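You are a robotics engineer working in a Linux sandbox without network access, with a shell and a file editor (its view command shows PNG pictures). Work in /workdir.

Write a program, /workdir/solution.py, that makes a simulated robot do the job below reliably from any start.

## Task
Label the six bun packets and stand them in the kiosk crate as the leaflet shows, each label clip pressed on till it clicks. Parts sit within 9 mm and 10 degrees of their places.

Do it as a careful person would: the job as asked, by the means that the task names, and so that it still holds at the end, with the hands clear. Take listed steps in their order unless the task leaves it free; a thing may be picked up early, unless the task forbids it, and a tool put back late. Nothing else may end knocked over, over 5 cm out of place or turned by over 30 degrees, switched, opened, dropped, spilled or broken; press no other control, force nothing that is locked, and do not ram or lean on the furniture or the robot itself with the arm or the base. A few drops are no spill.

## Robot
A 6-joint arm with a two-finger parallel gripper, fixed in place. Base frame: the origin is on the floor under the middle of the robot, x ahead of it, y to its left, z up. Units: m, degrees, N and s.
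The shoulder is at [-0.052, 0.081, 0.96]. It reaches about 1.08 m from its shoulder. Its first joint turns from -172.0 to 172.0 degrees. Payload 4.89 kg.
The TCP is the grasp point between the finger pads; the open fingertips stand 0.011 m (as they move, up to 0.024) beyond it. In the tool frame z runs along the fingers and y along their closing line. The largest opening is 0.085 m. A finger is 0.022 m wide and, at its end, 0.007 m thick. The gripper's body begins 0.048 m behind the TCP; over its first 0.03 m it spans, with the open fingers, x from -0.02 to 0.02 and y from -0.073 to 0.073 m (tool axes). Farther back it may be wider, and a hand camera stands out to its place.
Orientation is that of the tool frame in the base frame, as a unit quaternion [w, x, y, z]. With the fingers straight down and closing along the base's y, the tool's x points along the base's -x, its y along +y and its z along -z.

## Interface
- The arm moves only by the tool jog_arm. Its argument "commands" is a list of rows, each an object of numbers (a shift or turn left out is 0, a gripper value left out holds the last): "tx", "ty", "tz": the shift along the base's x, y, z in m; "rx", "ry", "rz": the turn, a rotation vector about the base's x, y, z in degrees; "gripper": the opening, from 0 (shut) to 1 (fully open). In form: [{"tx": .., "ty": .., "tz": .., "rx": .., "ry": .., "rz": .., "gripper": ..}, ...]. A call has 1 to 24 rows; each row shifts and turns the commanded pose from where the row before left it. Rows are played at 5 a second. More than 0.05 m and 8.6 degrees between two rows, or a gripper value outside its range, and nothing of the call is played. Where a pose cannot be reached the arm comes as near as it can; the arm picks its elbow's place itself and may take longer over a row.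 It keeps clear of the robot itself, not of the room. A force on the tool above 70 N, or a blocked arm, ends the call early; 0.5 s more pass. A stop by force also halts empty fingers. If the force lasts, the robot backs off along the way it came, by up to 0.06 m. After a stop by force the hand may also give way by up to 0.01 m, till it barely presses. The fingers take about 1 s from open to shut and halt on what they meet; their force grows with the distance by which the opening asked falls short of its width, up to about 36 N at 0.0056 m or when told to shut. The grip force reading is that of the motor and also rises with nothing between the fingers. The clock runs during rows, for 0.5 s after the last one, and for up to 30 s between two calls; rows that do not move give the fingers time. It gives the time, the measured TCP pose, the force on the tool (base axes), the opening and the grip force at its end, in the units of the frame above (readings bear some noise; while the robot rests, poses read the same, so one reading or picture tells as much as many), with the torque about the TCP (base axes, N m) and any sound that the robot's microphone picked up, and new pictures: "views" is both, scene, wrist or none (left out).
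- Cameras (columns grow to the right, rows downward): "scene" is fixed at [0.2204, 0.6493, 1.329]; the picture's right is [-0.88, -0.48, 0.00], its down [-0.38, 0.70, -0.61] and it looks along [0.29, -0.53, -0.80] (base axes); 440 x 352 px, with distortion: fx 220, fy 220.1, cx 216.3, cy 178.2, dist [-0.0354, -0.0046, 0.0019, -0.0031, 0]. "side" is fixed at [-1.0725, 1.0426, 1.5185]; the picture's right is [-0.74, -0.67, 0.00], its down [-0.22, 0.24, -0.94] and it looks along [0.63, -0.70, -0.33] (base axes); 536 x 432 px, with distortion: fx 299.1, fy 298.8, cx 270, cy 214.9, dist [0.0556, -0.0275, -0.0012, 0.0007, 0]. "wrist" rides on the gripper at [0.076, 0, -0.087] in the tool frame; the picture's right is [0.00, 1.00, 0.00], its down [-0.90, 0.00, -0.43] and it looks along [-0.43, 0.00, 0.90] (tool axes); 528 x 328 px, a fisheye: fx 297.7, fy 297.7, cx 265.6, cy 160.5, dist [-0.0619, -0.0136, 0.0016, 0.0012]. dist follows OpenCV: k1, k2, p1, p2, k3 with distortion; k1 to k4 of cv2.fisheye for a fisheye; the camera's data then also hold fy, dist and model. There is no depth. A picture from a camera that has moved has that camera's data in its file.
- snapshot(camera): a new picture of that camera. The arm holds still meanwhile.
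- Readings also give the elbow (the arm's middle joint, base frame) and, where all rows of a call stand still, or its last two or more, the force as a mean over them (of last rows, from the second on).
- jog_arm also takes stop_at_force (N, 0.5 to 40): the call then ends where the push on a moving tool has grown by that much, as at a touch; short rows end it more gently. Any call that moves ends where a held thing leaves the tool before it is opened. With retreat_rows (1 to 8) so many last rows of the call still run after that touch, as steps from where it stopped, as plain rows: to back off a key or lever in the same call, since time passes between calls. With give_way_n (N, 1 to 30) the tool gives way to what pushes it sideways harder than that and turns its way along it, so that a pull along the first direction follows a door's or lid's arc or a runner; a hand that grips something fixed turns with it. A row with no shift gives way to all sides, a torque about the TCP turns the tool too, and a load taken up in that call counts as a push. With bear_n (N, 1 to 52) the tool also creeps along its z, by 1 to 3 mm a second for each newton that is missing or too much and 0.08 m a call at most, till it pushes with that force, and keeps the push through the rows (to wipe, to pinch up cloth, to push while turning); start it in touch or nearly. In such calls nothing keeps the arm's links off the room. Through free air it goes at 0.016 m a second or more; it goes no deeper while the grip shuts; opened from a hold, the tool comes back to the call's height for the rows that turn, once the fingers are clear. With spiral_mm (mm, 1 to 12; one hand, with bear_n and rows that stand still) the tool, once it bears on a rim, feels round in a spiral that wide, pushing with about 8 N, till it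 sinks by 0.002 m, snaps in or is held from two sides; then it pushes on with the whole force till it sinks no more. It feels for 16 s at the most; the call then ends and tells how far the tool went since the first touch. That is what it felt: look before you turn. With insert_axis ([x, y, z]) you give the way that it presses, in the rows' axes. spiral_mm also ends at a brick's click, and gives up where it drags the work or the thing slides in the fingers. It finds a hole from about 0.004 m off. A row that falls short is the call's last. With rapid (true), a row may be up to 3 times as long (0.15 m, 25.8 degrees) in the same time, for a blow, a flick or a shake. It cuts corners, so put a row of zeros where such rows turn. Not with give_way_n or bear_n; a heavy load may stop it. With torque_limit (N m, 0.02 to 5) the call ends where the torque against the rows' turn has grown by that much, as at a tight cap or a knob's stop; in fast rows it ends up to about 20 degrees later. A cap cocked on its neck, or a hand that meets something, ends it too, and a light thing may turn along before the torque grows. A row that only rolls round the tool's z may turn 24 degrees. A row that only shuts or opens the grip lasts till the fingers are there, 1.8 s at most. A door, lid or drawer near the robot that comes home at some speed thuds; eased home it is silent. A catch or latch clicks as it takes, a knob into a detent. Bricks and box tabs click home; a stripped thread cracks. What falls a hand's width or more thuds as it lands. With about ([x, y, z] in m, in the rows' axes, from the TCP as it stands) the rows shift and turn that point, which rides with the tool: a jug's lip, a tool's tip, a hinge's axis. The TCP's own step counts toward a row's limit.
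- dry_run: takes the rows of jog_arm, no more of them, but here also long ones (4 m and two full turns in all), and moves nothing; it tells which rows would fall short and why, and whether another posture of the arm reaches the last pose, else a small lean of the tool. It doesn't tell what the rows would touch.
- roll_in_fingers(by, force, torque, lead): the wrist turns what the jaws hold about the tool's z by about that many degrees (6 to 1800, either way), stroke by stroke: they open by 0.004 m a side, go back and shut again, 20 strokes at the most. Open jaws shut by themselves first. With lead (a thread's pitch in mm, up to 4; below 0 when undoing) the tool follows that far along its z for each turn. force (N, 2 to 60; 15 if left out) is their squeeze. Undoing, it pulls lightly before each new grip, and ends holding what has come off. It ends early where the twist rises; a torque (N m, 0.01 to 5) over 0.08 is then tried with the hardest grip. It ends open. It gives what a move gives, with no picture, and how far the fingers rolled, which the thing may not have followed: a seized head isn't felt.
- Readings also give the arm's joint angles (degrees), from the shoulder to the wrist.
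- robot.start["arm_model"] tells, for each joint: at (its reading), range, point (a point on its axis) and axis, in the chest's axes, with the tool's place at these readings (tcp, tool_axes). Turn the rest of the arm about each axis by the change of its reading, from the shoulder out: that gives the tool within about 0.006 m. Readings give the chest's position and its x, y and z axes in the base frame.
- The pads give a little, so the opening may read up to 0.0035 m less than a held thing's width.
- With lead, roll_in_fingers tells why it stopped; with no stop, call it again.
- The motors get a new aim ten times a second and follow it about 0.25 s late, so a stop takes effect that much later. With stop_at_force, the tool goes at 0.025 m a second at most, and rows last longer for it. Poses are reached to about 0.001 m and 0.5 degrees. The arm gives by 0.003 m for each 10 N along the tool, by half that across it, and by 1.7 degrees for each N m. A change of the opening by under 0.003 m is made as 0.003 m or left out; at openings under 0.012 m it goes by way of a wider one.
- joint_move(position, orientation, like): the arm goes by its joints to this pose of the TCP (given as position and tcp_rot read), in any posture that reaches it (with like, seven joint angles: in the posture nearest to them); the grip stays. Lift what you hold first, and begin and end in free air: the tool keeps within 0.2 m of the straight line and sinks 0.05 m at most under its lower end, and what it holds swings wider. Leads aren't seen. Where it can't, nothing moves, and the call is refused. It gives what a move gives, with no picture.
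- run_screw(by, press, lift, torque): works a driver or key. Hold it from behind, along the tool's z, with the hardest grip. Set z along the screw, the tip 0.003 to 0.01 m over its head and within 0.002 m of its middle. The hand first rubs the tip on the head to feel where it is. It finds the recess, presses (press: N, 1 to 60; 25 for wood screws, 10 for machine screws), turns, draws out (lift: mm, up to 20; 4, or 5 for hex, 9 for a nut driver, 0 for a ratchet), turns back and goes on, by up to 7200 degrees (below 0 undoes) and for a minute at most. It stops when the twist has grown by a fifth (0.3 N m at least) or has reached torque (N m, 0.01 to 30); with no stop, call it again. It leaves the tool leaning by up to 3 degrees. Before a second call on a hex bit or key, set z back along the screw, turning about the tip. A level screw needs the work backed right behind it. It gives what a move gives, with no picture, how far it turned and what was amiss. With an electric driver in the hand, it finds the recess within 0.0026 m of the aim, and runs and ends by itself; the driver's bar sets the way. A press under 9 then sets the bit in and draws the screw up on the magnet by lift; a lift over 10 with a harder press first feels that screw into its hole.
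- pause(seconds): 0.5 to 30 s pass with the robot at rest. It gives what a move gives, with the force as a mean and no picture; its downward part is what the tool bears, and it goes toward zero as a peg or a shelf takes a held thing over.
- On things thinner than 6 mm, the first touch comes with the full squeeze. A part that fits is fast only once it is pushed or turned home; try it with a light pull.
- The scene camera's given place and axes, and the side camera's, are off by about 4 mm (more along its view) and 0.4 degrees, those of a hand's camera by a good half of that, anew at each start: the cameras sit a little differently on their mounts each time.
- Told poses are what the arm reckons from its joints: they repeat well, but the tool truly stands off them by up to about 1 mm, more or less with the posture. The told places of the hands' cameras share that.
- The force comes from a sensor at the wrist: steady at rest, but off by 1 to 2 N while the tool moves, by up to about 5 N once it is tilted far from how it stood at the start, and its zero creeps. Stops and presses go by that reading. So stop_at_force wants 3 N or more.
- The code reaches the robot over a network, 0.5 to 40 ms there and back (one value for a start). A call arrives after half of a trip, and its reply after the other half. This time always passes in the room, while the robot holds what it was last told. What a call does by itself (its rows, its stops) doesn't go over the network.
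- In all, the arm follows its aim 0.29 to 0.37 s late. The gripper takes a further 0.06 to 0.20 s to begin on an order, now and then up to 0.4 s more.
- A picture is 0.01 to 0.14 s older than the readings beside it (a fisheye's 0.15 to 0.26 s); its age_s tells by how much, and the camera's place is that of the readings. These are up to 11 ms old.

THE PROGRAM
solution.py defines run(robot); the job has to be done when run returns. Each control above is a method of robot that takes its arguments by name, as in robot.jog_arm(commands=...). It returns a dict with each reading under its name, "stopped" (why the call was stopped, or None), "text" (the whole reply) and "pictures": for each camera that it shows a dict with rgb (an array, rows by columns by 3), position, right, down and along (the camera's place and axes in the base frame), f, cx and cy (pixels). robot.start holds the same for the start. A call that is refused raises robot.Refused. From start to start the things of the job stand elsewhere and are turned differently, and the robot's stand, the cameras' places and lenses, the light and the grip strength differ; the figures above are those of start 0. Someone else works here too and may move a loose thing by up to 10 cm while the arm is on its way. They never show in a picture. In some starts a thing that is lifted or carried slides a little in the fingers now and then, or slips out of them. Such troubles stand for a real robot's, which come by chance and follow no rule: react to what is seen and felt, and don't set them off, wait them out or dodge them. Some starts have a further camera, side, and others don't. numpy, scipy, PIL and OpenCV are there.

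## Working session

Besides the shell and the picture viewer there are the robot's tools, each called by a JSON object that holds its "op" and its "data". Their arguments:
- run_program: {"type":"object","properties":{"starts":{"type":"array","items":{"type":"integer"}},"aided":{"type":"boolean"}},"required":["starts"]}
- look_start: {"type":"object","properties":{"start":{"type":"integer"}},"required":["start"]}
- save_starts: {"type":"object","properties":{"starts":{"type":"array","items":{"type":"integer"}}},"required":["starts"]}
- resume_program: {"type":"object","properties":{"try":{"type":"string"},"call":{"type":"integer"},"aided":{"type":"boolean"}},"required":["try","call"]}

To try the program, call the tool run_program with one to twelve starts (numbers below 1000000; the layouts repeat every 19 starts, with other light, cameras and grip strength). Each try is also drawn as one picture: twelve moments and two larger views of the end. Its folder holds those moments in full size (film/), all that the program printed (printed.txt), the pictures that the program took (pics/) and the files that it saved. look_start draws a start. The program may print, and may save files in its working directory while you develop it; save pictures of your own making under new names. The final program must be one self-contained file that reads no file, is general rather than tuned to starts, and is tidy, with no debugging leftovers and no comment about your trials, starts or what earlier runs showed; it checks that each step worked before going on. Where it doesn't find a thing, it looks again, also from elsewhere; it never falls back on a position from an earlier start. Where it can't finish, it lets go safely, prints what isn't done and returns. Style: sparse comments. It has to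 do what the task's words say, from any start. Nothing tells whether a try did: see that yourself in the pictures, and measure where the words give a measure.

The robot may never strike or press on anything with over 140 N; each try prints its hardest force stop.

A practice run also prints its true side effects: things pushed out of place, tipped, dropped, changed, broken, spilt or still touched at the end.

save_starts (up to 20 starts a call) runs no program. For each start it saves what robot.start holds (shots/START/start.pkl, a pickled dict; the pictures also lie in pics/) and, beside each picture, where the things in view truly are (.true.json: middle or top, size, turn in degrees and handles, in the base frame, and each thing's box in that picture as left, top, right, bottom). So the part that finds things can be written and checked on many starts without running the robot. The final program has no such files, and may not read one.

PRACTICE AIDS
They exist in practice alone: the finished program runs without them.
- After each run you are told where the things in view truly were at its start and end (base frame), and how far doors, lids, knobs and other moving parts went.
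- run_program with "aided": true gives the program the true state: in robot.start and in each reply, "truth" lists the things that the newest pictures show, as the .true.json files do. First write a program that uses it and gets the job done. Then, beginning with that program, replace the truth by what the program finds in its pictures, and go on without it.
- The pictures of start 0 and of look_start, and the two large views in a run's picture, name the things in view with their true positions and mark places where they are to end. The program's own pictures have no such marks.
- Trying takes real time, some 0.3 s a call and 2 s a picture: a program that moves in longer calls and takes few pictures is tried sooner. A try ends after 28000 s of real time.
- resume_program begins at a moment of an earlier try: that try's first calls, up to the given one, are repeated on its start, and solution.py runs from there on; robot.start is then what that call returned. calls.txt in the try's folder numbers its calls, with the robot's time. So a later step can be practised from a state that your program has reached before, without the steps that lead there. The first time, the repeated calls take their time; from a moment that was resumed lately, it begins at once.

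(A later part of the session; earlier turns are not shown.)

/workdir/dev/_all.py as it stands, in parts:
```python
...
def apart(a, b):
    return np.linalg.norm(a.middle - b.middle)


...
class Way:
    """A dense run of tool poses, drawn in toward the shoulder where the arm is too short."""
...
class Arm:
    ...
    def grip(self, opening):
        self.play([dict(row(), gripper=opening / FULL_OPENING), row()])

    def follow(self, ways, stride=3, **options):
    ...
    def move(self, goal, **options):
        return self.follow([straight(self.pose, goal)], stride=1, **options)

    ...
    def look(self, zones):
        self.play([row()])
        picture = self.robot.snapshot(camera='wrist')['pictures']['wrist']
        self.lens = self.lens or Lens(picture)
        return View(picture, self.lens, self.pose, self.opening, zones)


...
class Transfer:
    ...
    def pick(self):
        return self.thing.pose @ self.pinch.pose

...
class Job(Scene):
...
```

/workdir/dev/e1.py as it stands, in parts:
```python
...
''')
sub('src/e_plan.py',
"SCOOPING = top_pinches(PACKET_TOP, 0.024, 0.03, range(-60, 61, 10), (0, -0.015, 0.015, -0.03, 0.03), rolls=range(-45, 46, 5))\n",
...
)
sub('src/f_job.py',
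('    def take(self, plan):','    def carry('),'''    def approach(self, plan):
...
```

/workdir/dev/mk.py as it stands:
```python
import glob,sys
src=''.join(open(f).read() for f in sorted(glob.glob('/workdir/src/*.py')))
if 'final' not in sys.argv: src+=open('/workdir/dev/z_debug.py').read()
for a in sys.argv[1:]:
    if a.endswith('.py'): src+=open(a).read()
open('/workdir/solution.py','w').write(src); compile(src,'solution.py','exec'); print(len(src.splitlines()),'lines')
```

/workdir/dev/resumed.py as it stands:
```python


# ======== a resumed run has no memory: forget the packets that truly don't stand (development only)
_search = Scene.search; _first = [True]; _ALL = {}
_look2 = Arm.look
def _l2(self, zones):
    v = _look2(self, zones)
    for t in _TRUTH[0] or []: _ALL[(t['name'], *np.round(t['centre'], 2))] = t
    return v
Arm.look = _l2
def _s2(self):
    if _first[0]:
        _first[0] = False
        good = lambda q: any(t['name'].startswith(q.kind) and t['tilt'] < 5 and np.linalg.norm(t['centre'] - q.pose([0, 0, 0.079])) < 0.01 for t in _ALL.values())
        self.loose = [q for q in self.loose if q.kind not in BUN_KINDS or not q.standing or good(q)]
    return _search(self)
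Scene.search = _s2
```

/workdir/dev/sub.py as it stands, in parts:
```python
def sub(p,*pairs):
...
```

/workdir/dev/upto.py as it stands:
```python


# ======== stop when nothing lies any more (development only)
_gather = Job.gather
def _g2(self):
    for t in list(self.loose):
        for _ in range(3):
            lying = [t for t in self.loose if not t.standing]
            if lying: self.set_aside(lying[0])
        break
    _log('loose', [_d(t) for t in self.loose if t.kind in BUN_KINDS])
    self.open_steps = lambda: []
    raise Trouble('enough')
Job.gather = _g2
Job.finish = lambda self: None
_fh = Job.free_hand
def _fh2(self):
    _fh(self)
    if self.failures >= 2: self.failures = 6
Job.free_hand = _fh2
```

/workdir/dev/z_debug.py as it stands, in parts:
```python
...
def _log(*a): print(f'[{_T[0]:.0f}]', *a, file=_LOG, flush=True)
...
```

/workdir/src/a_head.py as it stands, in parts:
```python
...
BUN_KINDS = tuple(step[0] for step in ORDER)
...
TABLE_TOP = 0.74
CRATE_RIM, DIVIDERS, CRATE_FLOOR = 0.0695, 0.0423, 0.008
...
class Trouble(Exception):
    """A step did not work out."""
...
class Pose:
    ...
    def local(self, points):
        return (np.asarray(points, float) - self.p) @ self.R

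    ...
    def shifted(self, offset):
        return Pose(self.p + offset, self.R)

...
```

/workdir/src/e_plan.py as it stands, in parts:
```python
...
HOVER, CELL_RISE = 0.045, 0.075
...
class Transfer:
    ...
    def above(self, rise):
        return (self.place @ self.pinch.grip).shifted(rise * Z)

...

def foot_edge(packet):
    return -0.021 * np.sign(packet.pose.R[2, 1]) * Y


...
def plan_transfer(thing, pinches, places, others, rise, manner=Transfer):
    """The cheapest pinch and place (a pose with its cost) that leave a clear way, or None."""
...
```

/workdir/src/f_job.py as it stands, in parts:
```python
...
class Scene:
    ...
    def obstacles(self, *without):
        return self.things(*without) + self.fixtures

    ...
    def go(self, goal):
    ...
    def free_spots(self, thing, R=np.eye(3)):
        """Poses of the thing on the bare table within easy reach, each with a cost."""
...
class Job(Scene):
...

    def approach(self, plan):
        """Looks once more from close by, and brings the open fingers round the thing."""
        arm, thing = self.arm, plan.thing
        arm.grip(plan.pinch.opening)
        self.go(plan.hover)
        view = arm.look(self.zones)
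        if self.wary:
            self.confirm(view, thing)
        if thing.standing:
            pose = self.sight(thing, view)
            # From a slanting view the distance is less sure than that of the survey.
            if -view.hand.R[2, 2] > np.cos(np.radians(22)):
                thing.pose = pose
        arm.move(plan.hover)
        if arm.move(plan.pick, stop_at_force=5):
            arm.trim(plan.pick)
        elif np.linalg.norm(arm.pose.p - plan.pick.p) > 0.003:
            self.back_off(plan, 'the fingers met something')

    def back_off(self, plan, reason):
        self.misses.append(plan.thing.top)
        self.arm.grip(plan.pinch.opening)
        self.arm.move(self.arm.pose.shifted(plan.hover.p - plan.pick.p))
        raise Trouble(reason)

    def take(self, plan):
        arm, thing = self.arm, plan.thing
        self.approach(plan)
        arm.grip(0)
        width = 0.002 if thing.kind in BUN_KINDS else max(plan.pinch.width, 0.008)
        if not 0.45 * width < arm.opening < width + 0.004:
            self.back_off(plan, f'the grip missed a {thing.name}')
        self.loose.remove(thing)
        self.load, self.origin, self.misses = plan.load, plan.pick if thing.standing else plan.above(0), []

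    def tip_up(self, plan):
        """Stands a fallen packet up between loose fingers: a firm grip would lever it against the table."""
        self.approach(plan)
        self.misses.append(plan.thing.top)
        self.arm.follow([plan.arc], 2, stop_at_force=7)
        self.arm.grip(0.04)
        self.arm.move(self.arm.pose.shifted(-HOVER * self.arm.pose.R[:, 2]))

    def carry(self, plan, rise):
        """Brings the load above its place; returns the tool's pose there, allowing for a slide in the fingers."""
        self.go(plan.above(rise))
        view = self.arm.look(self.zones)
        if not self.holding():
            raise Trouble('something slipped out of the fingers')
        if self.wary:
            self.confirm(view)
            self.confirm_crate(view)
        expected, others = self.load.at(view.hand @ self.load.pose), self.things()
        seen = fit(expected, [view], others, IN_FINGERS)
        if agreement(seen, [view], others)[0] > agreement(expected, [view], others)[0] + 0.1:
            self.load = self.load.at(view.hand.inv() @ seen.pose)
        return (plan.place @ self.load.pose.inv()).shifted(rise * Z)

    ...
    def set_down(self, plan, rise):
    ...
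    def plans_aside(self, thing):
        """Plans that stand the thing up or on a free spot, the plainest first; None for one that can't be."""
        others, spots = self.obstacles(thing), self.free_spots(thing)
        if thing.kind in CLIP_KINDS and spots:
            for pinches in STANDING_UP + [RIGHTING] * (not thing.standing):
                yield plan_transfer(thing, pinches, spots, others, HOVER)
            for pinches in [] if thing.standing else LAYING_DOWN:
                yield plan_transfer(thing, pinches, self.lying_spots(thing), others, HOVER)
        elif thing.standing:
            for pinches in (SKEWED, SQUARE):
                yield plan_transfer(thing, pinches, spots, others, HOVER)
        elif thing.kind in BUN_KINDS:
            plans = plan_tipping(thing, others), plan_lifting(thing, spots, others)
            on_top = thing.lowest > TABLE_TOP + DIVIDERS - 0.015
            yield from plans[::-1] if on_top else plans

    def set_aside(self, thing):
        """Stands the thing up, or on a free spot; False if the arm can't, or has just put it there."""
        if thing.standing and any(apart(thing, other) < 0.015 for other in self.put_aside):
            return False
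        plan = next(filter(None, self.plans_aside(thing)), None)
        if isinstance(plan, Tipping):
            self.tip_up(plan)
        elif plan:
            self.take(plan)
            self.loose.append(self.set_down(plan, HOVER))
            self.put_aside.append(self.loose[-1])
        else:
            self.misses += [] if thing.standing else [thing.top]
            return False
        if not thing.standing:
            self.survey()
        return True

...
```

View /workdir/runs/038_start50/film.png

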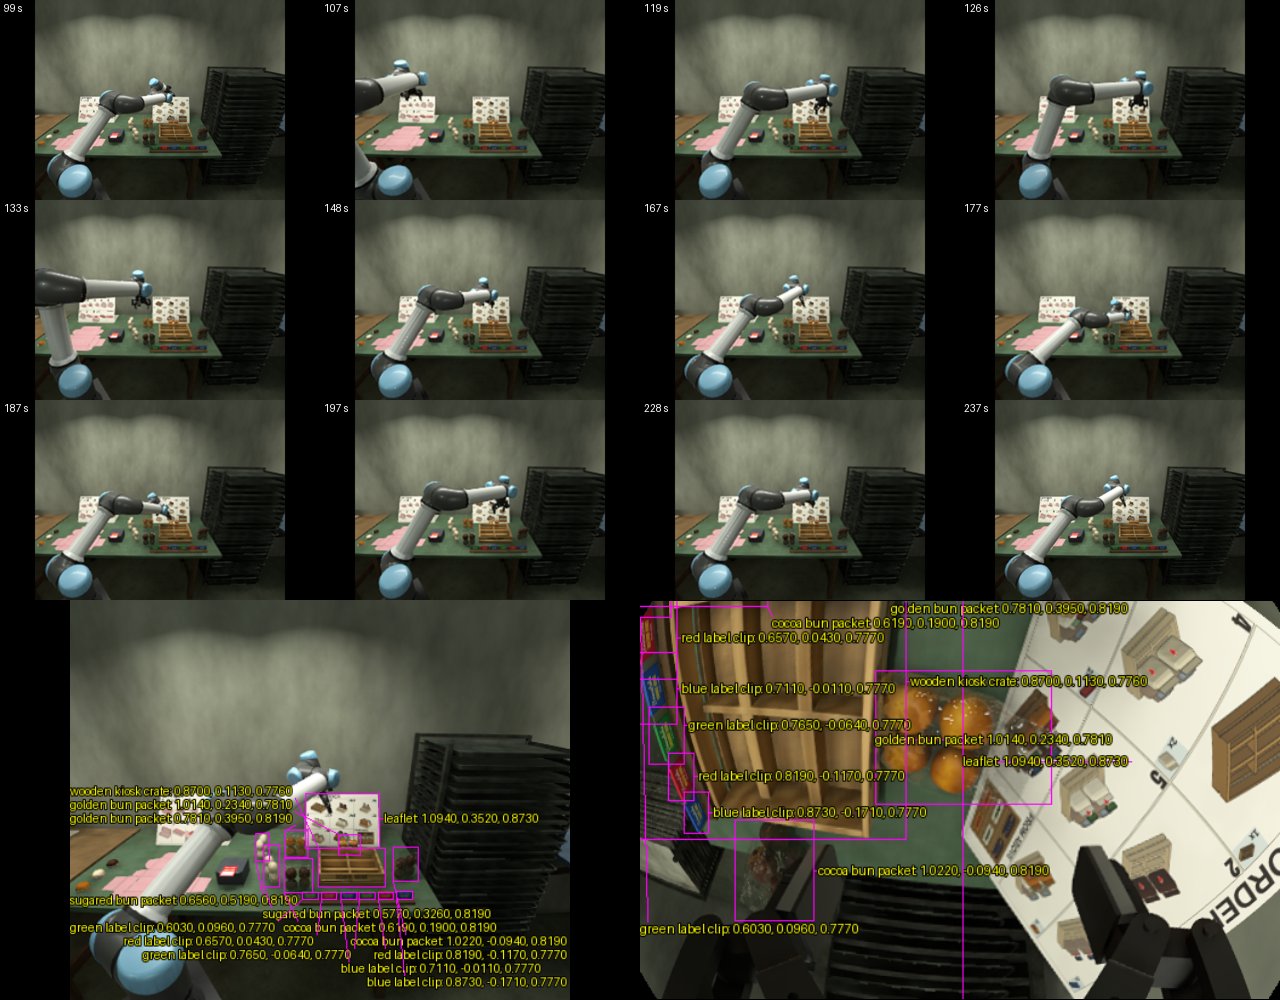

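{"op": "resume_program", "data": {"try": "runs/036_start57", "call": 215, "aided": true}}

```text
start 57: the program ran to its end; ended at 685 s after 157 calls; force stops 0; side effects: none; picture: runs/039_start57/film.png
truly, at the start (base frame, m): golden bun packet middle [0.824, 0.507, 0.819], turned 133.0 degrees; golden bun packet middle [0.95, 0.419, 0.819], turned -61.0 degrees; sugared bun packet middle [1.078, 0.217, 0.819], turned -99.0 degrees; sugared bun packet middle [0.596, 0.526, 0.819], turned -54.0 degrees; cocoa bun packet middle [0.607, 0.385, 0.819], turned 129.0 degrees; cocoa bun packet middle [0.931, 0.066, 0.819], turned -51.0 degrees; red label clip middle [0.729, 0.153, 0.777], turned -41.0 degrees; red label clip middle [0.557, 0.303, 0.777], turned -41.0 degrees; green label clip middle [0.5, 0.353, 0.777], turned -41.0 degrees; green label clip middle [0.672, 0.203, 0.777], turned -41.0 degrees; blue label clip middle [0.615, 0.253, 0.777], turned -41.0 degrees; blue label clip middle [0.787, 0.103, 0.777], turned -41.0 degrees; label rail middle [0.643, 0.228, 0.765], turned -41.0 degrees
truly, at the end (base frame, m): golden bun packet middle [0.719, 0.575, 0.819], turned -139.0 degrees; golden bun packet middle [0.945, 0.421, 0.819], turned -35.0 degrees; sugared bun packet middle [0.84, 0.274, 0.865], turned 122.0 degrees; sugared bun packet middle [0.596, 0.526, 0.819], turned -54.0 degrees; cocoa bun packet middle [0.842, 0.394, 0.827], turned 136.0 degrees; cocoa bun packet middle [0.941, 0.296, 0.827], turned -45.0 degrees; red label clip middle [0.729, 0.153, 0.777], turned -41.0 degrees; red label clip middle [0.557, 0.303, 0.777], turned -41.0 degrees; green label clip middle [0.5, 0.353, 0.777], turned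 -41.0 degrees; green label clip middle [0.672, 0.203, 0.777], turned -41.0 degrees; blue label clip middle [0.615, 0.253, 0.777], turned -41.0 degrees; blue label clip middle [0.787, 0.103, 0.777], turned -41.0 degrees; wooden kiosk crate middle [0.834, 0.29, 0.776], turned -45.0 degrees; label rail middle [0.643, 0.228, 0.765], turned -41.0 degrees; leaflet middle [1.059, 0.524, 0.873], turned -46.0 degrees
truly, parts that move: gift box right inner wall turns from 90 (shut) to 0 (open) degrees: 0 at the start, 0 to 0 on the way, 0 at the end; gift box right lid wing turns from 90 (shut) to 0 (open) degrees: 0 at the start, 0 to 0 on the way, 0 at the end; gift box right back ear turns from 90 (shut) to 0 (open) degrees: 0 at the start, 0 to 0 on the way, 0 at the end
```

{"op": "resume_program", "data": {"try": "runs/034_start107", "call": 77, "aided": true}}

```text
start 107: the program ran to its end; ended at 317 s after 87 calls; force stops 0; side effects: none; picture: runs/040_start107/film.png
truly, at the start (base frame, m): golden bun packet middle [0.781, 0.395, 0.819], turned -54.0 degrees; golden bun packet middle [1.122, 0.015, 0.819], turned 139.0 degrees; sugared bun packet middle [1.064, 0.156, 0.819], turned 146.0 degrees; sugared bun packet middle [0.577, 0.326, 0.819], turned 73.0 degrees; cocoa bun packet middle [0.619, 0.19, 0.819], turned 143.0 degrees; cocoa bun packet middle [1.022, -0.094, 0.819], turned -21.0 degrees; red label clip middle [0.819, -0.117, 0.777], turned -45.0 degrees; red label clip middle [0.657, 0.043, 0.777], turned -45.0 degrees; green label clip middle [0.603, 0.096, 0.777], turned -45.0 degrees; green label clip middle [0.765, -0.064, 0.777], turned -45.0 degrees; blue label clip middle [0.711, -0.011, 0.777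], turned -45.0 degrees; blue label clip middle [0.873, -0.171, 0.777], turned -45.0 degrees; label rail middle [0.738, -0.037, 0.765], turned -45.0 degrees
truly, at the end (base frame, m): golden bun packet middle [0.781, 0.395, 0.819], turned -54.0 degrees; golden bun packet middle [0.544, 0.663, 0.819], turned -156.0 degrees; sugared bun packet middle [0.656, 0.52, 0.819], turned -139.0 degrees; sugared bun packet middle [0.577, 0.326, 0.819], turned 73.0 degrees; cocoa bun packet middle [0.994, 0.13, 0.841], turned -45.0 degrees; cocoa bun packet middle [1.022, -0.094, 0.819], turned -21.0 degrees; red label clip middle [0.819, -0.117, 0.777], turned -45.0 degrees; red label clip middle [0.657, 0.043, 0.777], turned -45.0 degrees; green label clip middle [0.603, 0.096, 0.777], turned -45.0 degrees; green label clip middle [0.765, -0.064, 0.777], turned -45.0 degrees; blue label clip middle [0.711, -0.011, 0.777], turned -45.0 degrees; blue label clip middle [0.873, -0.171, 0.777], turned -45.0 degrees; wooden kiosk crate middle [0.87, 0.113, 0.776], turned -45.0 degrees; leaflet middle [1.093, 0.351, 0.873], turned -46.0 degrees; label rail middle [0.738, -0.037, 0.765], turned -45.0 degrees
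truly, parts that move: gift box right inner wall turns from 90 (shut) to 0 (open) degrees: 0 at the start, 0 to 0 on the way, 0 at the end; gift box right wall top turns from 90 (shut) to 0 (open) degrees: 0 at the start, 0 to 0 on the way, 0 at the end; gift box right lid wing turns from 90 (shut) to 0 (open) degrees: 0 at the start, 0 to 0 on the way, 0 at the end; gift box right back ear turns from 90 (shut) to 0 (open) degrees: 0 at the start, 0 to 0 on the way, 0 at the end; gift box tuck flap turns from 90 (shut) to 0 (open) degrees: -0 at the start, -0 to -0 on the way, -0 at the end
```

```bash
cd /workdir; grep -v "view" runs/039_start57/log.txt | cut -c1-230 | head -50; echo; grep -v "view" runs/040_start107/log.txt | cut -c1-230 | head -40
```

```text
[406] survey
[406] locate_crate
[442] examine cocoa [0.9799 0.28   0.825 ]
[457]    OFF sugared bun packet [0.888, 0.285, 0.855] yaw 122.0 tilt 41 by 0.380
[457]    OFF cocoa bun packet [0.94, 0.296, 0.827] yaw -45.0 tilt 0 by 0.138
[466]   -> examine False missing ['cocoa', 'sugared'] last ['golden@[0.946 0.423 0.74 ]']  
[466] examine cocoa [1.0702 0.382  0.825 ]
[474]   -> examine False missing ['cocoa', 'sugared'] last ['golden@[0.946 0.423 0.74 ]']  
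[474] examine cocoa [0.4538 0.262  0.89  ]
[500]   -> examine False missing ['cocoa', 'sugared'] last ['golden@[0.946 0.423 0.74 ]']  
[500] examine sugared [0.8384 0.2967 0.825 ]
[527]   -> examine True missing ['cocoa'] last ['sugared@[0.835 0.274 0.799] TILT 43 z [0.66 0.15 0.73]'] [0.8876 0.2863 0.8566] 
[582]   -> survey missing ['cocoa'] placed 0 crate [0.8347 0.2905 0.74  ] -45.0 mount [-0.0023  0.0002 -0.001 ] cpu 39
[582] set_aside sugared@[0.835 0.274 0.799] TILT 43 z [0.66 0.15 0.73]
[582] tip_up sugared@[0.835 0.274 0.799] TILT 43 z [0.66 0.15 0.73] pitch 0 open 0.044 mis 55 cost 28 to [0.829 0.275 0.786]
[607]   -> tip_up 0.0409 [ 0.7 -0.9 -0.8] 
[607] survey
[616]    OFF sugared bun packet [0.84, 0.274, 0.865] yaw 122.0 tilt 1 by 0.050
[634] examine cocoa [0.9345 0.3252 0.825 ]
[657]   -> examine True missing ['sugared'] last ['cocoa@[0.935 0.3   0.758]'] [0.9411 0.2967 0.837 ] 
[657] examine sugared [0.8611 0.2515 0.86  ]
[685]   -> examine True missing [] last ['sugared@[0.839 0.275 0.789]'] [0.8389 0.2752 0.8679] 
[685]   -> survey missing [] placed 0 crate [0.8347 0.2905 0.74  ] -45.0 mount [-0.0023  0.0002 -0.001 ] cpu 24
[685]   -> set_aside True cpu 25
[685] loose ['cocoa@[0.844 0.396 0.748]', 'sugared@[0.597 0.526 0.74 ]', 'golden@[0.718 0.574 0.74 ]', 'golden@[0.945 0.42  0.74 ]', 'cocoa@[0.935 0.3   0.758]', 'sugared@[0.839 0.275 0.789]']
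[685] free_hand
[685] end

[155] survey
[155] locate_crate
[191] examine cocoa [0.9909 0.0864 0.79  ]
[205]    OFF golden bun packet [0.544, 0.663, 0.819] yaw -156.0 tilt 0 by 0.356
[205]    OFF cocoa bun packet [0.995, 0.132, 0.84] yaw -45.0 tilt 53 by 0.227
[214]   -> examine True missing ['golden'] last ['cocoa@[0.947 0.088 0.792] TILT 53 z [0.57 0.56 0.6 ]'] [0.9921 0.1316 0.8393] cpu 9
[214] examine golden [0.5119 0.6706 0.765 ]
[248]   -> examine True missing [] last ['golden@[0.542 0.663 0.74 ]'] [0.5424 0.6635 0.819 ] 
[248]   -> survey missing [] placed 0 crate [0.869  0.1147 0.7401] -45.0 mount [0.0011 0.0003 0.0056] cpu 28
[248] set_aside cocoa@[0.947 0.088 0.792] TILT 53 z [0.57 0.56 0.6 ]
[248] tip_up cocoa@[0.947 0.088 0.792] TILT 53 z [0.57 0.56 0.6 ] pitch 50 open 0.044 mis 45 cost 40 to [0.941 0.082 0.775]
[264]    back_off width 0.0439 F [ 1.6 -0.4  1.3] off [1.0449 3.0693 5.4672]
[267]   !! tip_up the fingers met something
[267]   !! set_aside the fingers met something
[267] free_hand
[267] survey
[274]    OFF cocoa bun packet [0.994, 0.13, 0.841] yaw -45.0 tilt 48 by 0.003
[292] examine cocoa [0.9909 0.0864 0.79  ]
[317]   -> examine True missing [] last ['cocoa@[0.942 0.167 0.828] TILT 86 z [ 0.56 -0.82  0.07]'] [0.9861 0.1023 0.8335] cpu 9
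[317]   -> survey missing [] placed 0 crate [0.8687 0.1144 0.74  ] -45.0 mount [0.0011 0.0003 0.0056] cpu 22
[317] set_aside cocoa@[0.942 0.167 0.828] TILT 86 z [ 0.56 -0.82  0.07]
[317]   -> set_aside False 
[317] set_aside cocoa@[0.942 0.167 0.828] TILT 86 z [ 0.56 -0.82  0.07]
[317]   -> set_aside False 
[317] set_aside cocoa@[0.942 0.167 0.828] TILT 86 z [ 0.56 -0.82  0.07]
[317]   -> set_aside False 
[317] loose ['sugared@[0.655 0.523 0.74 ]', 'golden@[0.543 0.661 0.74 ]', 'golden@[0.78  0.396 0.74 ]', 'sugared@[0.576 0.328 0.74 ]', 'cocoa@[ 1.022 -0.092  0.74 ]', 'cocoa@[0.942 0.167 0.828] TILT 86 z [ 0.56 -0.82  0.07]']
[317] free_hand
[317] end
```

```bash
cd /workdir; cat src/bb_find.py
```

```text
# ---------------------------------------------------------------- finding packets and clips

AREA = (-0.72, 0.45), (-0.33, 0.42)


def apart(a, b):
    return np.linalg.norm(a.middle - b.middle)


def guesses(kind, views, others, frame, xs, ys, heights, reach, step):
    """Upright poses at which the views show the colour at the given heights and out to both ends."""
    layers = [evidence(views, kind, level_grid(frame, xs, ys, z, step), others) for z in heights]
    column = np.prod(layers, 0) ** (1 / len(layers))
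    yaws = np.arange(0, 180, 10)
    scores = []
    for yaw in yaws:
        ends = [ndimage.shift(column, s * reach / step * direction(yaw)[:2], order=1) for s in (-1, 1)]
        scores.append(np.sqrt(ends[0] * ends[1]) * (0.7 + 0.3 * column))
    score, best = np.max(scores, 0), np.argmax(scores, 0)
    grid = level_grid(frame, xs, ys, 0, step)
    return [upright(grid[spot], frame.yaw + yaws[best[spot]])
            for spot in peaks(score * (score > 0.3), int(0.04 / step) | 1, 5)]


def settle(things, views, fixed, freedom):
    """Fits each thing in turn, the others hiding parts of it."""
    things = list(things)
    for i, thing in enumerate(things):
        things[i] = fit(thing, views, fixed + things[:i] + things[i + 1:], freedom)
    return things


def find_packets(views, frame, wanted, known):
    """Standing packets around the frame, beside the known things; wanted tells how many of each kind."""
    found = []
    for _ in range(3):
        rated = []
        for kind in set(wanted):
            if wanted.count(kind) > sum(packet.kind == kind for packet in found):
                others = known + found
                for pose in guesses(kind, views, others, frame, *AREA, (0.035, 0.085), 0.029, 0.006):
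                    packet = fit(Thing(kind, pose), views, others, STANDING, (5.0, 2.5))
                    match, pixels = agreement(packet, views, others)
                    if match > 0.4 and pixels > 500:
                        rated.append((match, packet))
        for _, packet in sorted(rated, key=lambda pair: -pair[0]):
            room = wanted.count(packet.kind) - sum(other.kind == packet.kind for other in found)
            if room and all(apart(packet, other) > 0.042 for other in known + found):
                found.append(packet)
        found = settle(found, views, known, STANDING)
        found = [p for p in found if agreement(p, views, known + [q for q in found if q is not p])[0] > 0.5]
        if len(found) == len(wanted):
            break
    return found


def find_in_cell(kind, cell, views, known):
    """A packet that stands in the cell, judged by its upper buns: shaded wood can pass for the lower ones."""
    tops, others = Thing(kind, cell, UPPER_BUNS), known + [Thing(kind, cell, LOWER_BUNS)]
    if agreement(tops, views, others)[0] > 0.25:
        tops = fit(tops, views, others, STANDING)
        if np.linalg.norm(tops.pose.p - cell.p) < 0.011 and agreement(tops, views, others)[0] > 0.5:
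            return Thing(kind, tops.pose)
    return None


def find_clips(views, frame, wanted, known):
    """Clips that stand on the rail in front of the crate."""
    found = []
    for kind in CLIP_KINDS:
        for pose in guesses(kind, views, known, frame, (-0.5, 0.42), (-0.36, 0.0), (0.027, 0.048), 0.022, 0.004):
            clip = fit(Thing(kind, pose.shifted(CLIP_ON_RAIL * Z)), views, known, STANDING)
            room = wanted.count(kind) - sum(other.kind == kind for other in found)
            if room and agreement(clip, views, known)[0] > 0.75 and all(apart(clip, other) > 0.04 for other in found):
                found.append(clip.at(facing(clip.pose, frame)))
    return found


def rail_under(clips):
    """The rail that the clips stand on; it has the colour of the cocoa buns."""
    middle = np.mean([clip.pose.p for clip in clips], 0)
    pose = upright((*middle[:2], TABLE_TOP), bearing(sum(clip.pose.R[:, 0] for clip in clips)))
    return Thing('cocoa', pose, RAIL_SHAPE, RAIL_SHAPE)


def colour_spots(kind, views, frame, known, kept_free):
    """Where the colour shows on the table or in the crate, apart from the known things."""
    grid = np.stack([level_grid(frame, *AREA, z, 0.008) for z in (0.005, 0.025, 0.05, 0.085, 0.12, 0.15)])
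    score = ndimage.uniform_filter(evidence(views, kind, grid, known), (1, 3, 3))
    score[(score < 0.25) | (distances(grid, known + kept_free) < 0.002)] = 0
    return [grid[spot] for spot in peaks(score, (11, 19, 19), 3)]


def find_stray(kind, spot, views, known):
    """The thing near the spot, in whatever pose it has come to rest, but for the turns that look alike."""
    middle = Thing(kind, Pose()).middle
    marks = (BUN_CENTRES if kind in BUN_KINDS else box((-0.024, 0.024), (0,), (-0.007, -0.023))) - middle
    ticks = np.arange(-24, 25) * 0.005
    volume = evidence(views, kind, (spot + box(ticks, ticks, ticks)).reshape(49, 49, 49, 3), known)
    volume = ndimage.gaussian_filter(volume ** 2, 2.0 if kind in BUN_KINDS else 0.7)
    middles = box(*[ticks[10:39:2]] * 3)
    rated = []
    for R in Rotation.random(500, random_state=0).as_matrix():
        cells = np.round((middles[:, None] + marks @ R.T) / 0.005).astype(int) + 24
        score = volume[tuple(cells.T)].prod(0)
        rated.append((-score.max(), len(rated), Pose(spot + middles[score.argmax()] - R @ middle, R)))
    tries = [fit(Thing(kind, pose), views, known, ANY_WAY, (6.0, 3.0, 1.5)) for _, _, pose in sorted(rated)[:4]]
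    stray = max(tries, key=lambda thing: agreement(thing, views, known)[0])
    match, pixels = agreement(stray, views, known)
    return stray if match > 0.5 and pixels > 800 else None


def at_rest(thing, floor):
    """The thing set flat on the face that it nearly lies on, and on the floor if it nearly touches that."""
    faces, within = ([X, Y, Z, -X, -Y], 6) if thing.kind in BUN_KINDS else ([Z, Y - 0.08 * Z, -Y - 0.08 * Z], 20)
    up = max(unit(faces) @ thing.pose.R.T, key=lambda face: face[2])
    lean = np.degrees(np.arccos(min(up[2], 1)))
    if lean < within:
        thing = thing.turned(turn(np.cross(up, Z), lean))
    return thing.at(thing.pose.shifted((floor - thing.lowest) * Z)) if abs(floor - thing.lowest) < 0.007 else thing


def freed(packet, floor, solids):
    """The packet turned about its highest buns till it enters no solid; None if that takes too much."""
    buns = packet.pose(BUN_CENTRES)
    pivot = buns[np.argsort(buns[:, 2])[2:]].mean(0)
    points = packet.pose(np.vstack([edges(part, 0.007) for part in packet.bulk])) - pivot
    spread, best = np.array([0.003] * 3 + [0.12] * 3), np.zeros(6)
    noise = np.vstack([best, np.random.default_rng(0).normal(size=(300, 6))])
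    for scale in (1.5, 0.7, 0.3):
        steps = best + scale * noise
        shifts, turns = (steps * spread)[:, :3], Rotation.from_rotvec((steps * spread)[:, 3:]).as_matrix()
        moved = pivot + shifts[:, None] + points @ turns.transpose(0, 2, 1)
        depths = np.maximum(-np.minimum(distances(moved, solids), moved[..., 2] - floor), 0)
        costs = dot(steps, steps) + dot(depths, depths) / 0.001 ** 2
        best = steps[costs.argmin()]
    change = Pose(pivot).nudged(best * spread) @ Pose(-pivot)
    return packet.at(change @ packet.pose) if costs.min() < 25 else None


def look_alikes(thing, crate, known):
    """The thing in each pose that shows the same silhouette and that there is room for."""
    in_crate = (np.abs(crate.pose.local(thing.middle)[:2]) < CRATE_SOLID.max(0)[:2]).all()
    floor, packet = TABLE_TOP + CRATE_FLOOR * in_crate, thing.kind in BUN_KINDS
    alikes = [at_rest(thing.turned(turn(thing.pose.R[:, 1], angle)), floor)
              for angle in range(0, 360, 90 if packet else 180)]
    if packet and in_crate:
        thick_walled = Thing('wood', crate.pose, crate_shape(0.18, 0.145))
        return list(filter(None, (freed(alike, floor, [thick_walled]) for alike in alikes)))
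    return [alike for alike in alikes
            if alike.lowest > floor - 0.015 and distances(alike.pose(np.vstack(alike.bulk)), known).min() > -0.012]


def top_sign(thing, views, known):
    """Greater with the top at the right end: a clear fin ruffles the table behind it, a clip bears white script."""
    packet = thing.kind in BUN_KINDS
    xs, zs = (np.linspace(-0.052, 0.052, 50), np.linspace(0.13, 0.158, 15)) if packet else (
        np.linspace(-0.018, 0.018, 30), np.linspace(-0.012, -0.005, 8))
    total, weight = 0.0012, 0.1
    for view in views:
        side = 0 if packet else 0.003 * np.sign(thing.pose.local(view.camera.p)[1])
        points = thing.pose(box(xs, (side,), zs))
        sights = points - view.camera.p
        shows = view.sample(view.clear, points) * np.abs(unit(sights) @ thing.pose.R[:, 1])
        shows[view.hidden(known, unit(sights), np.linalg.norm(sights, axis=1))] = 0
        if packet:
            shows *= view.sample(ndimage.minimum_filter(ndimage.median_filter(view.chance['table'], 7), 7), points)
            image = np.minimum(np.abs(view.light - cv2.GaussianBlur(view.light, (0, 0), 2)), 0.08)
        else:
            image = view.rgb.min(-1) / 255
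        total, weight = total + (shows * view.sample(image, points)).mean(), weight + shows.mean()
    return total / weight


def find_leaflet(views, frame, known):
    rough = [Thing('paper', frame @ Pose((0, y, 0)), [LEAFLET_FACE]) for y in (0.16, 0.21, 0.26)]
    tries = [fit(leaflet, views, known, (0.05, 0.02, 0, 0, 0, 0.1), (12, 6, 3)) for leaflet in rough]
    return max(tries, key=lambda leaflet: agreement(leaflet, views, known)[0]).pose


def colour_zones(site, crate, leaflet):
    """Where colours are expected that others could be mistaken for."""
    behind = site(box((-0.35, 0.35), (0.12, 0.45), (0, 0.27)))
    return {'table': site(box((-1.2, 0.37), (-0.27, 0.47), (0,))), 'wood': crate(CRATE_SOLID),
            'pink': site(box((-0.95, -0.56), (-0.25, 0.4), (0, 0.02))),
            'paper': leaflet(np.vstack([LEAFLET_FACE, LEAFLET_FACE * (1, 1, 0)])) if leaflet else behind}


def facing(pose, frame):
    """The pose or its half turn, whichever has its x along the frame's."""
    return pose if pose.R[:, 0] @ frame.R[:, 0] > 0 else pose @ HALF_TURN
```

```bash
cd /workdir/dev; cat sub.py; python3 - <<'EOF'
from sub import sub
sub('src/f_job.py',
"""    def approach(self, plan):
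""", """    def approach(self, plan, short=0.003):
""",
"""        elif np.linalg.norm(arm.pose.p - plan.pick.p) > 0.003:
""", """        elif np.linalg.norm(arm.pose.p - plan.pick.p) > short:
""",
"""        self.approach(plan)
        self.misses.append(plan.thing.top)
        self.arm.follow([plan.arc], 2, stop_at_force=7)
""", """        self.approach(plan, 0.012)
        self.misses.append(plan.thing.top)
        short = Pose(plan.thing.pose.local(self.arm.pose.p) - plan.pinch.pose.p)
        plan.pinch = plan.pinch._replace(pose=short @ plan.pinch.pose, grip=short @ plan.pinch.grip)
        self.arm.follow([plan.arc], 2, stop_at_force=7)
""")
EOF
cd ..; python3 dev/mk.py dev/upto.py dev/resumed.py
```

```text
def sub(p,*pairs):
    p='/workdir/'+p; s=open(p).read()
    for a,b in zip(pairs[::2],pairs[1::2]):
        if isinstance(a,tuple):
            i=s.index(a[0]); j=s.index(a[1],i) if a[1] else len(s); s=s[:i]+b+s[j:]
        else:
            assert s.count(a)==1,(p,a,s.count(a)); s=s.replace(a,b)
    open(p,'w').write(s)
1785 lines
```

{"op": "resume_program", "data": {"try": "runs/034_start107", "call": 77, "aided": true}}

```text
start 107: the program ran to its end; ended at 325 s after 89 calls; force stops 0; side effects: none; picture: runs/041_start107/film.png
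truly, at the start (base frame, m): golden bun packet middle [0.781, 0.395, 0.819], turned -54.0 degrees; golden bun packet middle [1.122, 0.015, 0.819], turned 139.0 degrees; sugared bun packet middle [1.064, 0.156, 0.819], turned 146.0 degrees; sugared bun packet middle [0.577, 0.326, 0.819], turned 73.0 degrees; cocoa bun packet middle [0.619, 0.19, 0.819], turned 143.0 degrees; cocoa bun packet middle [1.022, -0.094, 0.819], turned -21.0 degrees; red label clip middle [0.819, -0.117, 0.777], turned -45.0 degrees; red label clip middle [0.657, 0.043, 0.777], turned -45.0 degrees; green label clip middle [0.603, 0.096, 0.777], turned -45.0 degrees; green label clip middle [0.765, -0.064, 0.777], turned -45.0 degrees; blue label clip middle [0.711, -0.011, 0.777], turned -45.0 degrees; blue label clip middle [0.873, -0.171, 0.777], turned -45.0 degrees; label rail middle [0.738, -0.037, 0.765], turned -45.0 degrees
truly, at the end (base frame, m): golden bun packet middle [0.781, 0.395, 0.819], turned -54.0 degrees; golden bun packet middle [0.544, 0.663, 0.819], turned -156.0 degrees; sugared bun packet middle [0.656, 0.52, 0.819], turned -139.0 degrees; sugared bun packet middle [0.577, 0.326, 0.819], turned 73.0 degrees; cocoa bun packet middle [0.991, 0.136, 0.84], turned -45.0 degrees; cocoa bun packet middle [1.022, -0.094, 0.819], turned -21.0 degrees; red label clip middle [0.819, -0.117, 0.777], turned -45.0 degrees; red label clip middle [0.657, 0.043, 0.777], turned -45.0 degrees; green label clip middle [0.603, 0.096, 0.777], turned -45.0 degrees; green label clip middle [0.765, -0.064, 0.777], turned -45.0 degrees; blue label clip middle [0.711, -0.011, 0.777], turned -45.0 degrees; blue label clip middle [0.873, -0.171, 0.777], turned -45.0 degrees; wooden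 kiosk crate middle [0.869, 0.113, 0.776], turned -45.0 degrees; leaflet middle [1.093, 0.351, 0.873], turned -46.0 degrees; label rail middle [0.738, -0.037, 0.765], turned -45.0 degrees
truly, parts that move: gift box right inner wall turns from 90 (shut) to 0 (open) degrees: 0 at the start, 0 to 0 on the way, 0 at the end; gift box right wall top turns from 90 (shut) to 0 (open) degrees: 0 at the start, 0 to 0 on the way, 0 at the end; gift box right lid wing turns from 90 (shut) to 0 (open) degrees: 0 at the start, 0 to 0 on the way, 0 at the end; gift box right back ear turns from 90 (shut) to 0 (open) degrees: 0 at the start, 0 to 0 on the way, 0 at the end; gift box tuck flap turns from 90 (shut) to 0 (open) degrees: -0 at the start, -0 to -0 on the way, -0 at the end
```

```bash
cd /workdir; grep -v "view" runs/041_start107/log.txt | cut -c1-230 | sed -n 10,30p; tail -60 runs/041_start107/calls.txt | cut -c1-200 | sed -n 8,26p; ls runs/041_start107 runs/041_start107/film
```

```text
[247] set_aside cocoa@[0.946 0.088 0.793] TILT 55 z [0.6  0.56 0.58]
[247] tip_up cocoa@[0.946 0.088 0.793] TILT 55 z [0.6  0.56 0.58] pitch 50 open 0.044 mis 45 cost 43 to [0.939 0.082 0.776]
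[273]   -> tip_up 0.04 [ 2.6 -0.1  0.3] 
[273] survey
[283]    OFF cocoa bun packet [0.991, 0.136, 0.84] yaw -45.0 tilt 53 by 0.004
[301] examine cocoa [0.9856 0.0923 0.79  ]
[325]   -> examine True missing [] last ['cocoa@[0.936 0.171 0.831] TILT 88 z [ 0.63 -0.77  0.03]'] [0.9859 0.11   0.8331] cpu 9
[325]   -> survey missing [] placed 0 crate [0.8685 0.1144 0.74  ] -45.0 mount [0.0011 0.0001 0.0056] cpu 21
[325]   -> set_aside True cpu 22
[325] set_aside cocoa@[0.936 0.171 0.831] TILT 88 z [ 0.63 -0.77  0.03]
[325]   -> set_aside False 
[325] set_aside cocoa@[0.936 0.171 0.831] TILT 88 z [ 0.63 -0.77  0.03]
[325]   -> set_aside False 
[325] loose ['sugared@[0.654 0.524 0.74 ]', 'golden@[0.543 0.662 0.74 ]', 'golden@[0.78  0.396 0.74 ]', 'sugared@[0.576 0.328 0.74 ]', 'cocoa@[ 1.021 -0.093  0.74 ]', 'cocoa@[0.936 0.171 0.831] TILT 88 z [ 0.63 -0.77  0.03]']
[325] free_hand
[325] end
114 229.1 s snapshot
115 231.7 s jog_arm
116 232.6 s jog_arm
117 232.6 s snapshot
118 235.4 s jog_arm
119 236.3 s jog_arm
120 236.3 s snapshot
121 242.0 s jog_arm
122 242.9 s jog_arm
123 243.7 s jog_arm
124 243.7 s snapshot
125 246.6 s jog_arm
126 247.4 s jog_arm
127 247.4 s snapshot
128 252.7 s jog_arm
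129 258.1 s jog_arm
130 259.2 s jog_arm
131 260.1 s jog_arm
132 260.1 s snapshot
runs/041_start107:
calls.txt
film
film.png
log.txt
pics
printed.txt
solution.py
v001.pkl
v002.pkl
v003.pkl
v004.pkl
v005.pkl
v006.pkl
v007.pkl
v008.pkl
v009.pkl
v010.pkl
v011.pkl
v012.pkl
v013.pkl
v014.pkl
v015.pkl
v016.pkl
v017.pkl
v018.pkl
v019.pkl
v020.pkl
v021.pkl
v022.pkl
v023.pkl
v024.pkl
v025.pkl
v026.pkl

runs/041_start107/film:
00_153s.png
01_161s.png
02_172s.png
03_182s.png
04_204s.png
05_228s.png
06_242s.png
07_258s.png
08_273s.png
09_289s.png
10_315s.png
11_325s.png
```

```bash
cd /workdir; cat > dev/peek.py <<'EOF'


# ======== truth during a tipping arc (development only)
_follow = Arm.follow
def _f2(self, ways, stride=3, **o):
    if o.get('stop_at_force') != 7: return _follow(self, ways, stride, **o)
    w = ways[0]; ok = True
    for a in range(0, 40, 8):
        self.look(_JOB[0].zones)
        for t in _TRUTH[0]:
            if t['tilt'] > 3: _log('   peek', t['name'], t['centre'], t['tilt'], 'tcp', self.pose.p, self.force)
        if ok: ok = _follow(self, [Way(w.p[a:a + 9], w.R[a:a + 9])], stride, **o)
    self.look(_JOB[0].zones)
    for t in _TRUTH[0]:
        if t['tilt'] > 3: _log('   peek end', t['name'], t['centre'], t['tilt'], 'tcp', self.pose.p, self.force)
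    return ok
Arm.follow = _f2
_tip = Job.tip_up
def _t2(self, plan):
    _tip(self, plan); self.arm.look(self.zones); self.open_steps = lambda: []; raise Trouble('enough')
Job.tip_up = _t2
EOF
python3 dev/mk.py dev/upto.py dev/resumed.py dev/peek.py
```

```text
1806 lines
```

{"op": "resume_program", "data": {"try": "runs/034_start107", "call": 77, "aided": true}}

```text
start 107: the program ran to its end; ended at 282 s after 78 calls; force stops 0; side effects: none; picture: runs/042_start107/film.png
truly, at the start (base frame, m): golden bun packet middle [0.781, 0.395, 0.819], turned -54.0 degrees; golden bun packet middle [1.122, 0.015, 0.819], turned 139.0 degrees; sugared bun packet middle [1.064, 0.156, 0.819], turned 146.0 degrees; sugared bun packet middle [0.577, 0.326, 0.819], turned 73.0 degrees; cocoa bun packet middle [0.619, 0.19, 0.819], turned 143.0 degrees; cocoa bun packet middle [1.022, -0.094, 0.819], turned -21.0 degrees; red label clip middle [0.819, -0.117, 0.777], turned -45.0 degrees; red label clip middle [0.657, 0.043, 0.777], turned -45.0 degrees; green label clip middle [0.603, 0.096, 0.777], turned -45.0 degrees; green label clip middle [0.765, -0.064, 0.777], turned -45.0 degrees; blue label clip middle [0.711, -0.011, 0.777], turned -45.0 degrees; blue label clip middle [0.873, -0.171, 0.777], turned -45.0 degrees; label rail middle [0.738, -0.037, 0.765], turned -45.0 degrees
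truly, at the end (base frame, m): golden bun packet middle [0.781, 0.395, 0.819], turned -54.0 degrees; golden bun packet middle [0.544, 0.663, 0.819], turned -156.0 degrees; sugared bun packet middle [0.656, 0.52, 0.819], turned -139.0 degrees; sugared bun packet middle [0.577, 0.326, 0.819], turned 73.0 degrees; cocoa bun packet middle [0.993, 0.136, 0.839], turned -45.0 degrees; cocoa bun packet middle [1.022, -0.094, 0.819], turned -21.0 degrees; red label clip middle [0.819, -0.117, 0.777], turned -45.0 degrees; red label clip middle [0.657, 0.043, 0.777], turned -45.0 degrees; green label clip middle [0.603, 0.096, 0.777], turned -45.0 degrees; green label clip middle [0.765, -0.064, 0.777], turned -45.0 degrees; blue label clip middle [0.711, -0.011, 0.777], turned -45.0 degrees; blue label clip middle [0.873, -0.171, 0.777], turned -45.0 degrees; wooden kiosk crate middle [0.87, 0.113, 0.776], turned -45.0 degrees; label rail middle [0.738, -0.037, 0.765], turned -45.0 degrees; leaflet middle [1.093, 0.351, 0.873], turned -46.0 degrees
truly, parts that move: gift box right inner wall turns from 90 (shut) to 0 (open) degrees: 0 at the start, 0 to 0 on the way, 0 at the end; gift box right wall top turns from 90 (shut) to 0 (open) degrees: 0 at the start, 0 to 0 on the way, 0 at the end; gift box right lid wing turns from 90 (shut) to 0 (open) degrees: 0 at the start, 0 to 0 on the way, 0 at the end; gift box right back ear turns from 90 (shut) to 0 (open) degrees: 0 at the start, 0 to 0 on the way, 0 at the end; gift box tuck flap turns from 90 (shut) to 0 (open) degrees: -0 at the start, -0 to -0 on the way, -0 at the end
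```

```bash
cd /workdir; grep -v "view" runs/042_start107/log.txt | cut -c1-230 | sed -n 10,30p
```

```text
[247] set_aside cocoa@[0.948 0.087 0.793] TILT 54 z [0.57 0.57 0.59]
[247] tip_up cocoa@[0.948 0.087 0.793] TILT 54 z [0.57 0.57 0.59] pitch 50 open 0.044 mis 45 cost 40 to [0.942 0.081 0.776]
[264]    peek cocoa bun packet [0.995, 0.131, 0.84] 50 tcp [1.0187 0.1813 0.9045] [ 1.61 -0.2   1.28]
[266]    OFF cocoa bun packet [0.992, 0.128, 0.844] yaw -45.0 tilt 35 by 0.006
[266]    peek cocoa bun packet [0.992, 0.128, 0.844] 35 tcp [1.0015 0.1666 0.9194] [2.31 0.22 0.53]
[269]    OFF cocoa bun packet [0.987, 0.125, 0.851] yaw -42.0 tilt 24 by 0.015
[269]    peek cocoa bun packet [0.987, 0.125, 0.851] 24 tcp [0.9833 0.15   0.9314] [2.48 0.3  0.35]
[272]    OFF cocoa bun packet [0.98, 0.118, 0.857] yaw -41.0 tilt 15 by 0.026
[272]    peek cocoa bun packet [0.98, 0.118, 0.857] 15 tcp [0.9638 0.1327 0.9384] [2.65 0.51 0.69]
[275]    OFF cocoa bun packet [0.969, 0.108, 0.862] yaw -39.0 tilt 4 by 0.041
[275]    peek cocoa bun packet [0.969, 0.108, 0.862] 4 tcp [0.9439 0.1148 0.9422] [2.67 0.   0.44]
[278]    OFF cocoa bun packet [0.959, 0.098, 0.866] yaw -39.0 tilt 6 by 0.055
[278]    peek end cocoa bun packet [0.959, 0.098, 0.866] 6 tcp [0.9248 0.0947 0.9404] [ 2.98 -0.26  1.41]
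[281]   -> tip_up 0.04 [ 2.9 -0.5  0.5] 
[282]    OFF cocoa bun packet [0.993, 0.136, 0.839] yaw -45.0 tilt 56 by 0.004
[282]   !! set_aside enough
[282] free_hand
[282] end
```

```bash
cd /workdir/dev; python3 - <<'EOF'
from sub import sub
sub('src/f_job.py',
("    def take(self, plan):", "    def carry(self, plan, rise):"),
'''    def take(self, plan):
        self.approach(plan)
        self.shut(plan)

    def shut(self, plan):
        arm, thing = self.arm, plan.thing
        arm.grip(0)
        width = 0.002 if thing.kind in BUN_KINDS else max(plan.pinch.width, 0.008)
        if not 0.45 * width < arm.opening < width + 0.004:
            self.back_off(plan, f'the grip missed a {thing.name}')
        self.loose.remove(thing)
        self.load, self.origin, self.misses = plan.load, plan.pick if thing.standing else plan.above(0), []

    def tip_up(self, plan):
        """Stands a fallen packet up between loose fingers: a firm grip would lever it against the table."""
        arm, packet = self.arm, plan.thing
        self.approach(plan, 0.012)
        self.misses.append(packet.top)
        short = Pose(packet.pose.local(arm.pose.p) - plan.pinch.pose.p)
        plan.pinch = plan.pinch._replace(pose=short @ plan.pinch.pose, grip=short @ plan.pinch.grip)
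        # On the crate's dividers it would topple again if let go.
        if arm.follow([plan.arc], 2, stop_at_force=7) and perched(packet):
            packet.pose, pinch = plan.place, plan.pinch._replace(pose=plan.pinch.grip)
            onward = plan_transfer(packet, [pinch], self.free_spots(packet), self.obstacles(packet), HOVER)
            if onward:
                self.shut(onward)
                return self.loose.append(self.set_down(onward, HOVER))
        arm.grip(0.04)
        arm.move(arm.pose.shifted(-HOVER * arm.pose.R[:, 2]))

''',
"""            on_top = thing.lowest > TABLE_TOP + DIVIDERS - 0.015
            yield from plans[::-1] if on_top else plans
""", """            yield from plans[::-1] if perched(thing) else plans
""",
"""        if thing.standing and any(apart(thing, other) < 0.015 for other in self.put_aside):
            return False
""", """        fallen = not thing.standing
        if not fallen and any(apart(thing, other) < 0.015 for other in self.put_aside):
            return False
""",
"""            self.misses += [] if thing.standing else [thing.top]
            return False
        if not thing.standing:
""", """            self.misses += [thing.top] * fallen
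            return False
        if fallen:
""")
sub('src/e_plan.py', """def foot_edge(packet):
""", """def perched(packet):
    return packet.lowest > TABLE_TOP + DIVIDERS - 0.015


def foot_edge(packet):
""")
EOF
cd ..; python3 dev/mk.py dev/upto.py dev/resumed.py; grep -n "standing" -A3 src/a_head.py | head -30
```

```text
1799 lines
169:    def standing(self):
170-        return self.pose.tilt < 10
171-
172-    @property
```

{"op": "resume_program", "data": {"try": "runs/034_start107", "call": 77, "aided": true}}

```text
start 107: the program ran to its end; ended at 314 s after 85 calls; force stops 0; side effects: none; picture: runs/043_start107/film.png
truly, at the start (base frame, m): golden bun packet middle [0.781, 0.395, 0.819], turned -54.0 degrees; golden bun packet middle [1.122, 0.015, 0.819], turned 139.0 degrees; sugared bun packet middle [1.064, 0.156, 0.819], turned 146.0 degrees; sugared bun packet middle [0.577, 0.326, 0.819], turned 73.0 degrees; cocoa bun packet middle [0.619, 0.19, 0.819], turned 143.0 degrees; cocoa bun packet middle [1.022, -0.094, 0.819], turned -21.0 degrees; red label clip middle [0.819, -0.117, 0.777], turned -45.0 degrees; red label clip middle [0.657, 0.043, 0.777], turned -45.0 degrees; green label clip middle [0.603, 0.096, 0.777], turned -45.0 degrees; green label clip middle [0.765, -0.064, 0.777], turned -45.0 degrees; blue label clip middle [0.711, -0.011, 0.777], turned -45.0 degrees; blue label clip middle [0.873, -0.171, 0.777], turned -45.0 degrees; label rail middle [0.738, -0.037, 0.765], turned -45.0 degrees
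truly, at the end (base frame, m): golden bun packet middle [0.781, 0.395, 0.819], turned -54.0 degrees; golden bun packet middle [0.544, 0.663, 0.819], turned -156.0 degrees; sugared bun packet middle [0.656, 0.52, 0.819], turned -139.0 degrees; sugared bun packet middle [0.577, 0.326, 0.819], turned 73.0 degrees; cocoa bun packet middle [0.687, 0.292, 0.819], turned 25.0 degrees; cocoa bun packet middle [1.022, -0.094, 0.819], turned -21.0 degrees; red label clip middle [0.819, -0.117, 0.777], turned -45.0 degrees; red label clip middle [0.657, 0.043, 0.777], turned -45.0 degrees; green label clip middle [0.603, 0.096, 0.777], turned -45.0 degrees; green label clip middle [0.765, -0.064, 0.777], turned -45.0 degrees; blue label clip middle [0.711, -0.011, 0.777], turned -45.0 degrees; blue label clip middle [0.873, -0.171, 0.777], turned -45.0 degrees; wooden kiosk crate middle [0.869, 0.113, 0.776], turned -45.0 degrees; label rail middle [0.738, -0.037, 0.765], turned -45.0 degrees; leaflet middle [1.093, 0.351, 0.873], turned -46.0 degrees
truly, parts that move: gift box right inner wall turns from 90 (shut) to 0 (open) degrees: 0 at the start, 0 to 0 on the way, 0 at the end; gift box right wall top turns from 90 (shut) to 0 (open) degrees: 0 at the start, 0 to 0 on the way, 0 at the end; gift box right lid wing turns from 90 (shut) to 0 (open) degrees: 0 at the start, 0 to 0 on the way, 0 at the end; gift box right back ear turns from 90 (shut) to 0 (open) degrees: 0 at the start, 0 to 0 on the way, 0 at the end; gift box tuck flap turns from 90 (shut) to 0 (open) degrees: -0 at the start, -0 to -0 on the way, -0 at the end
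```

```bash
cd /workdir; python3 dev/mk.py dev/overcrate.py
```

```text
1793 lines
```

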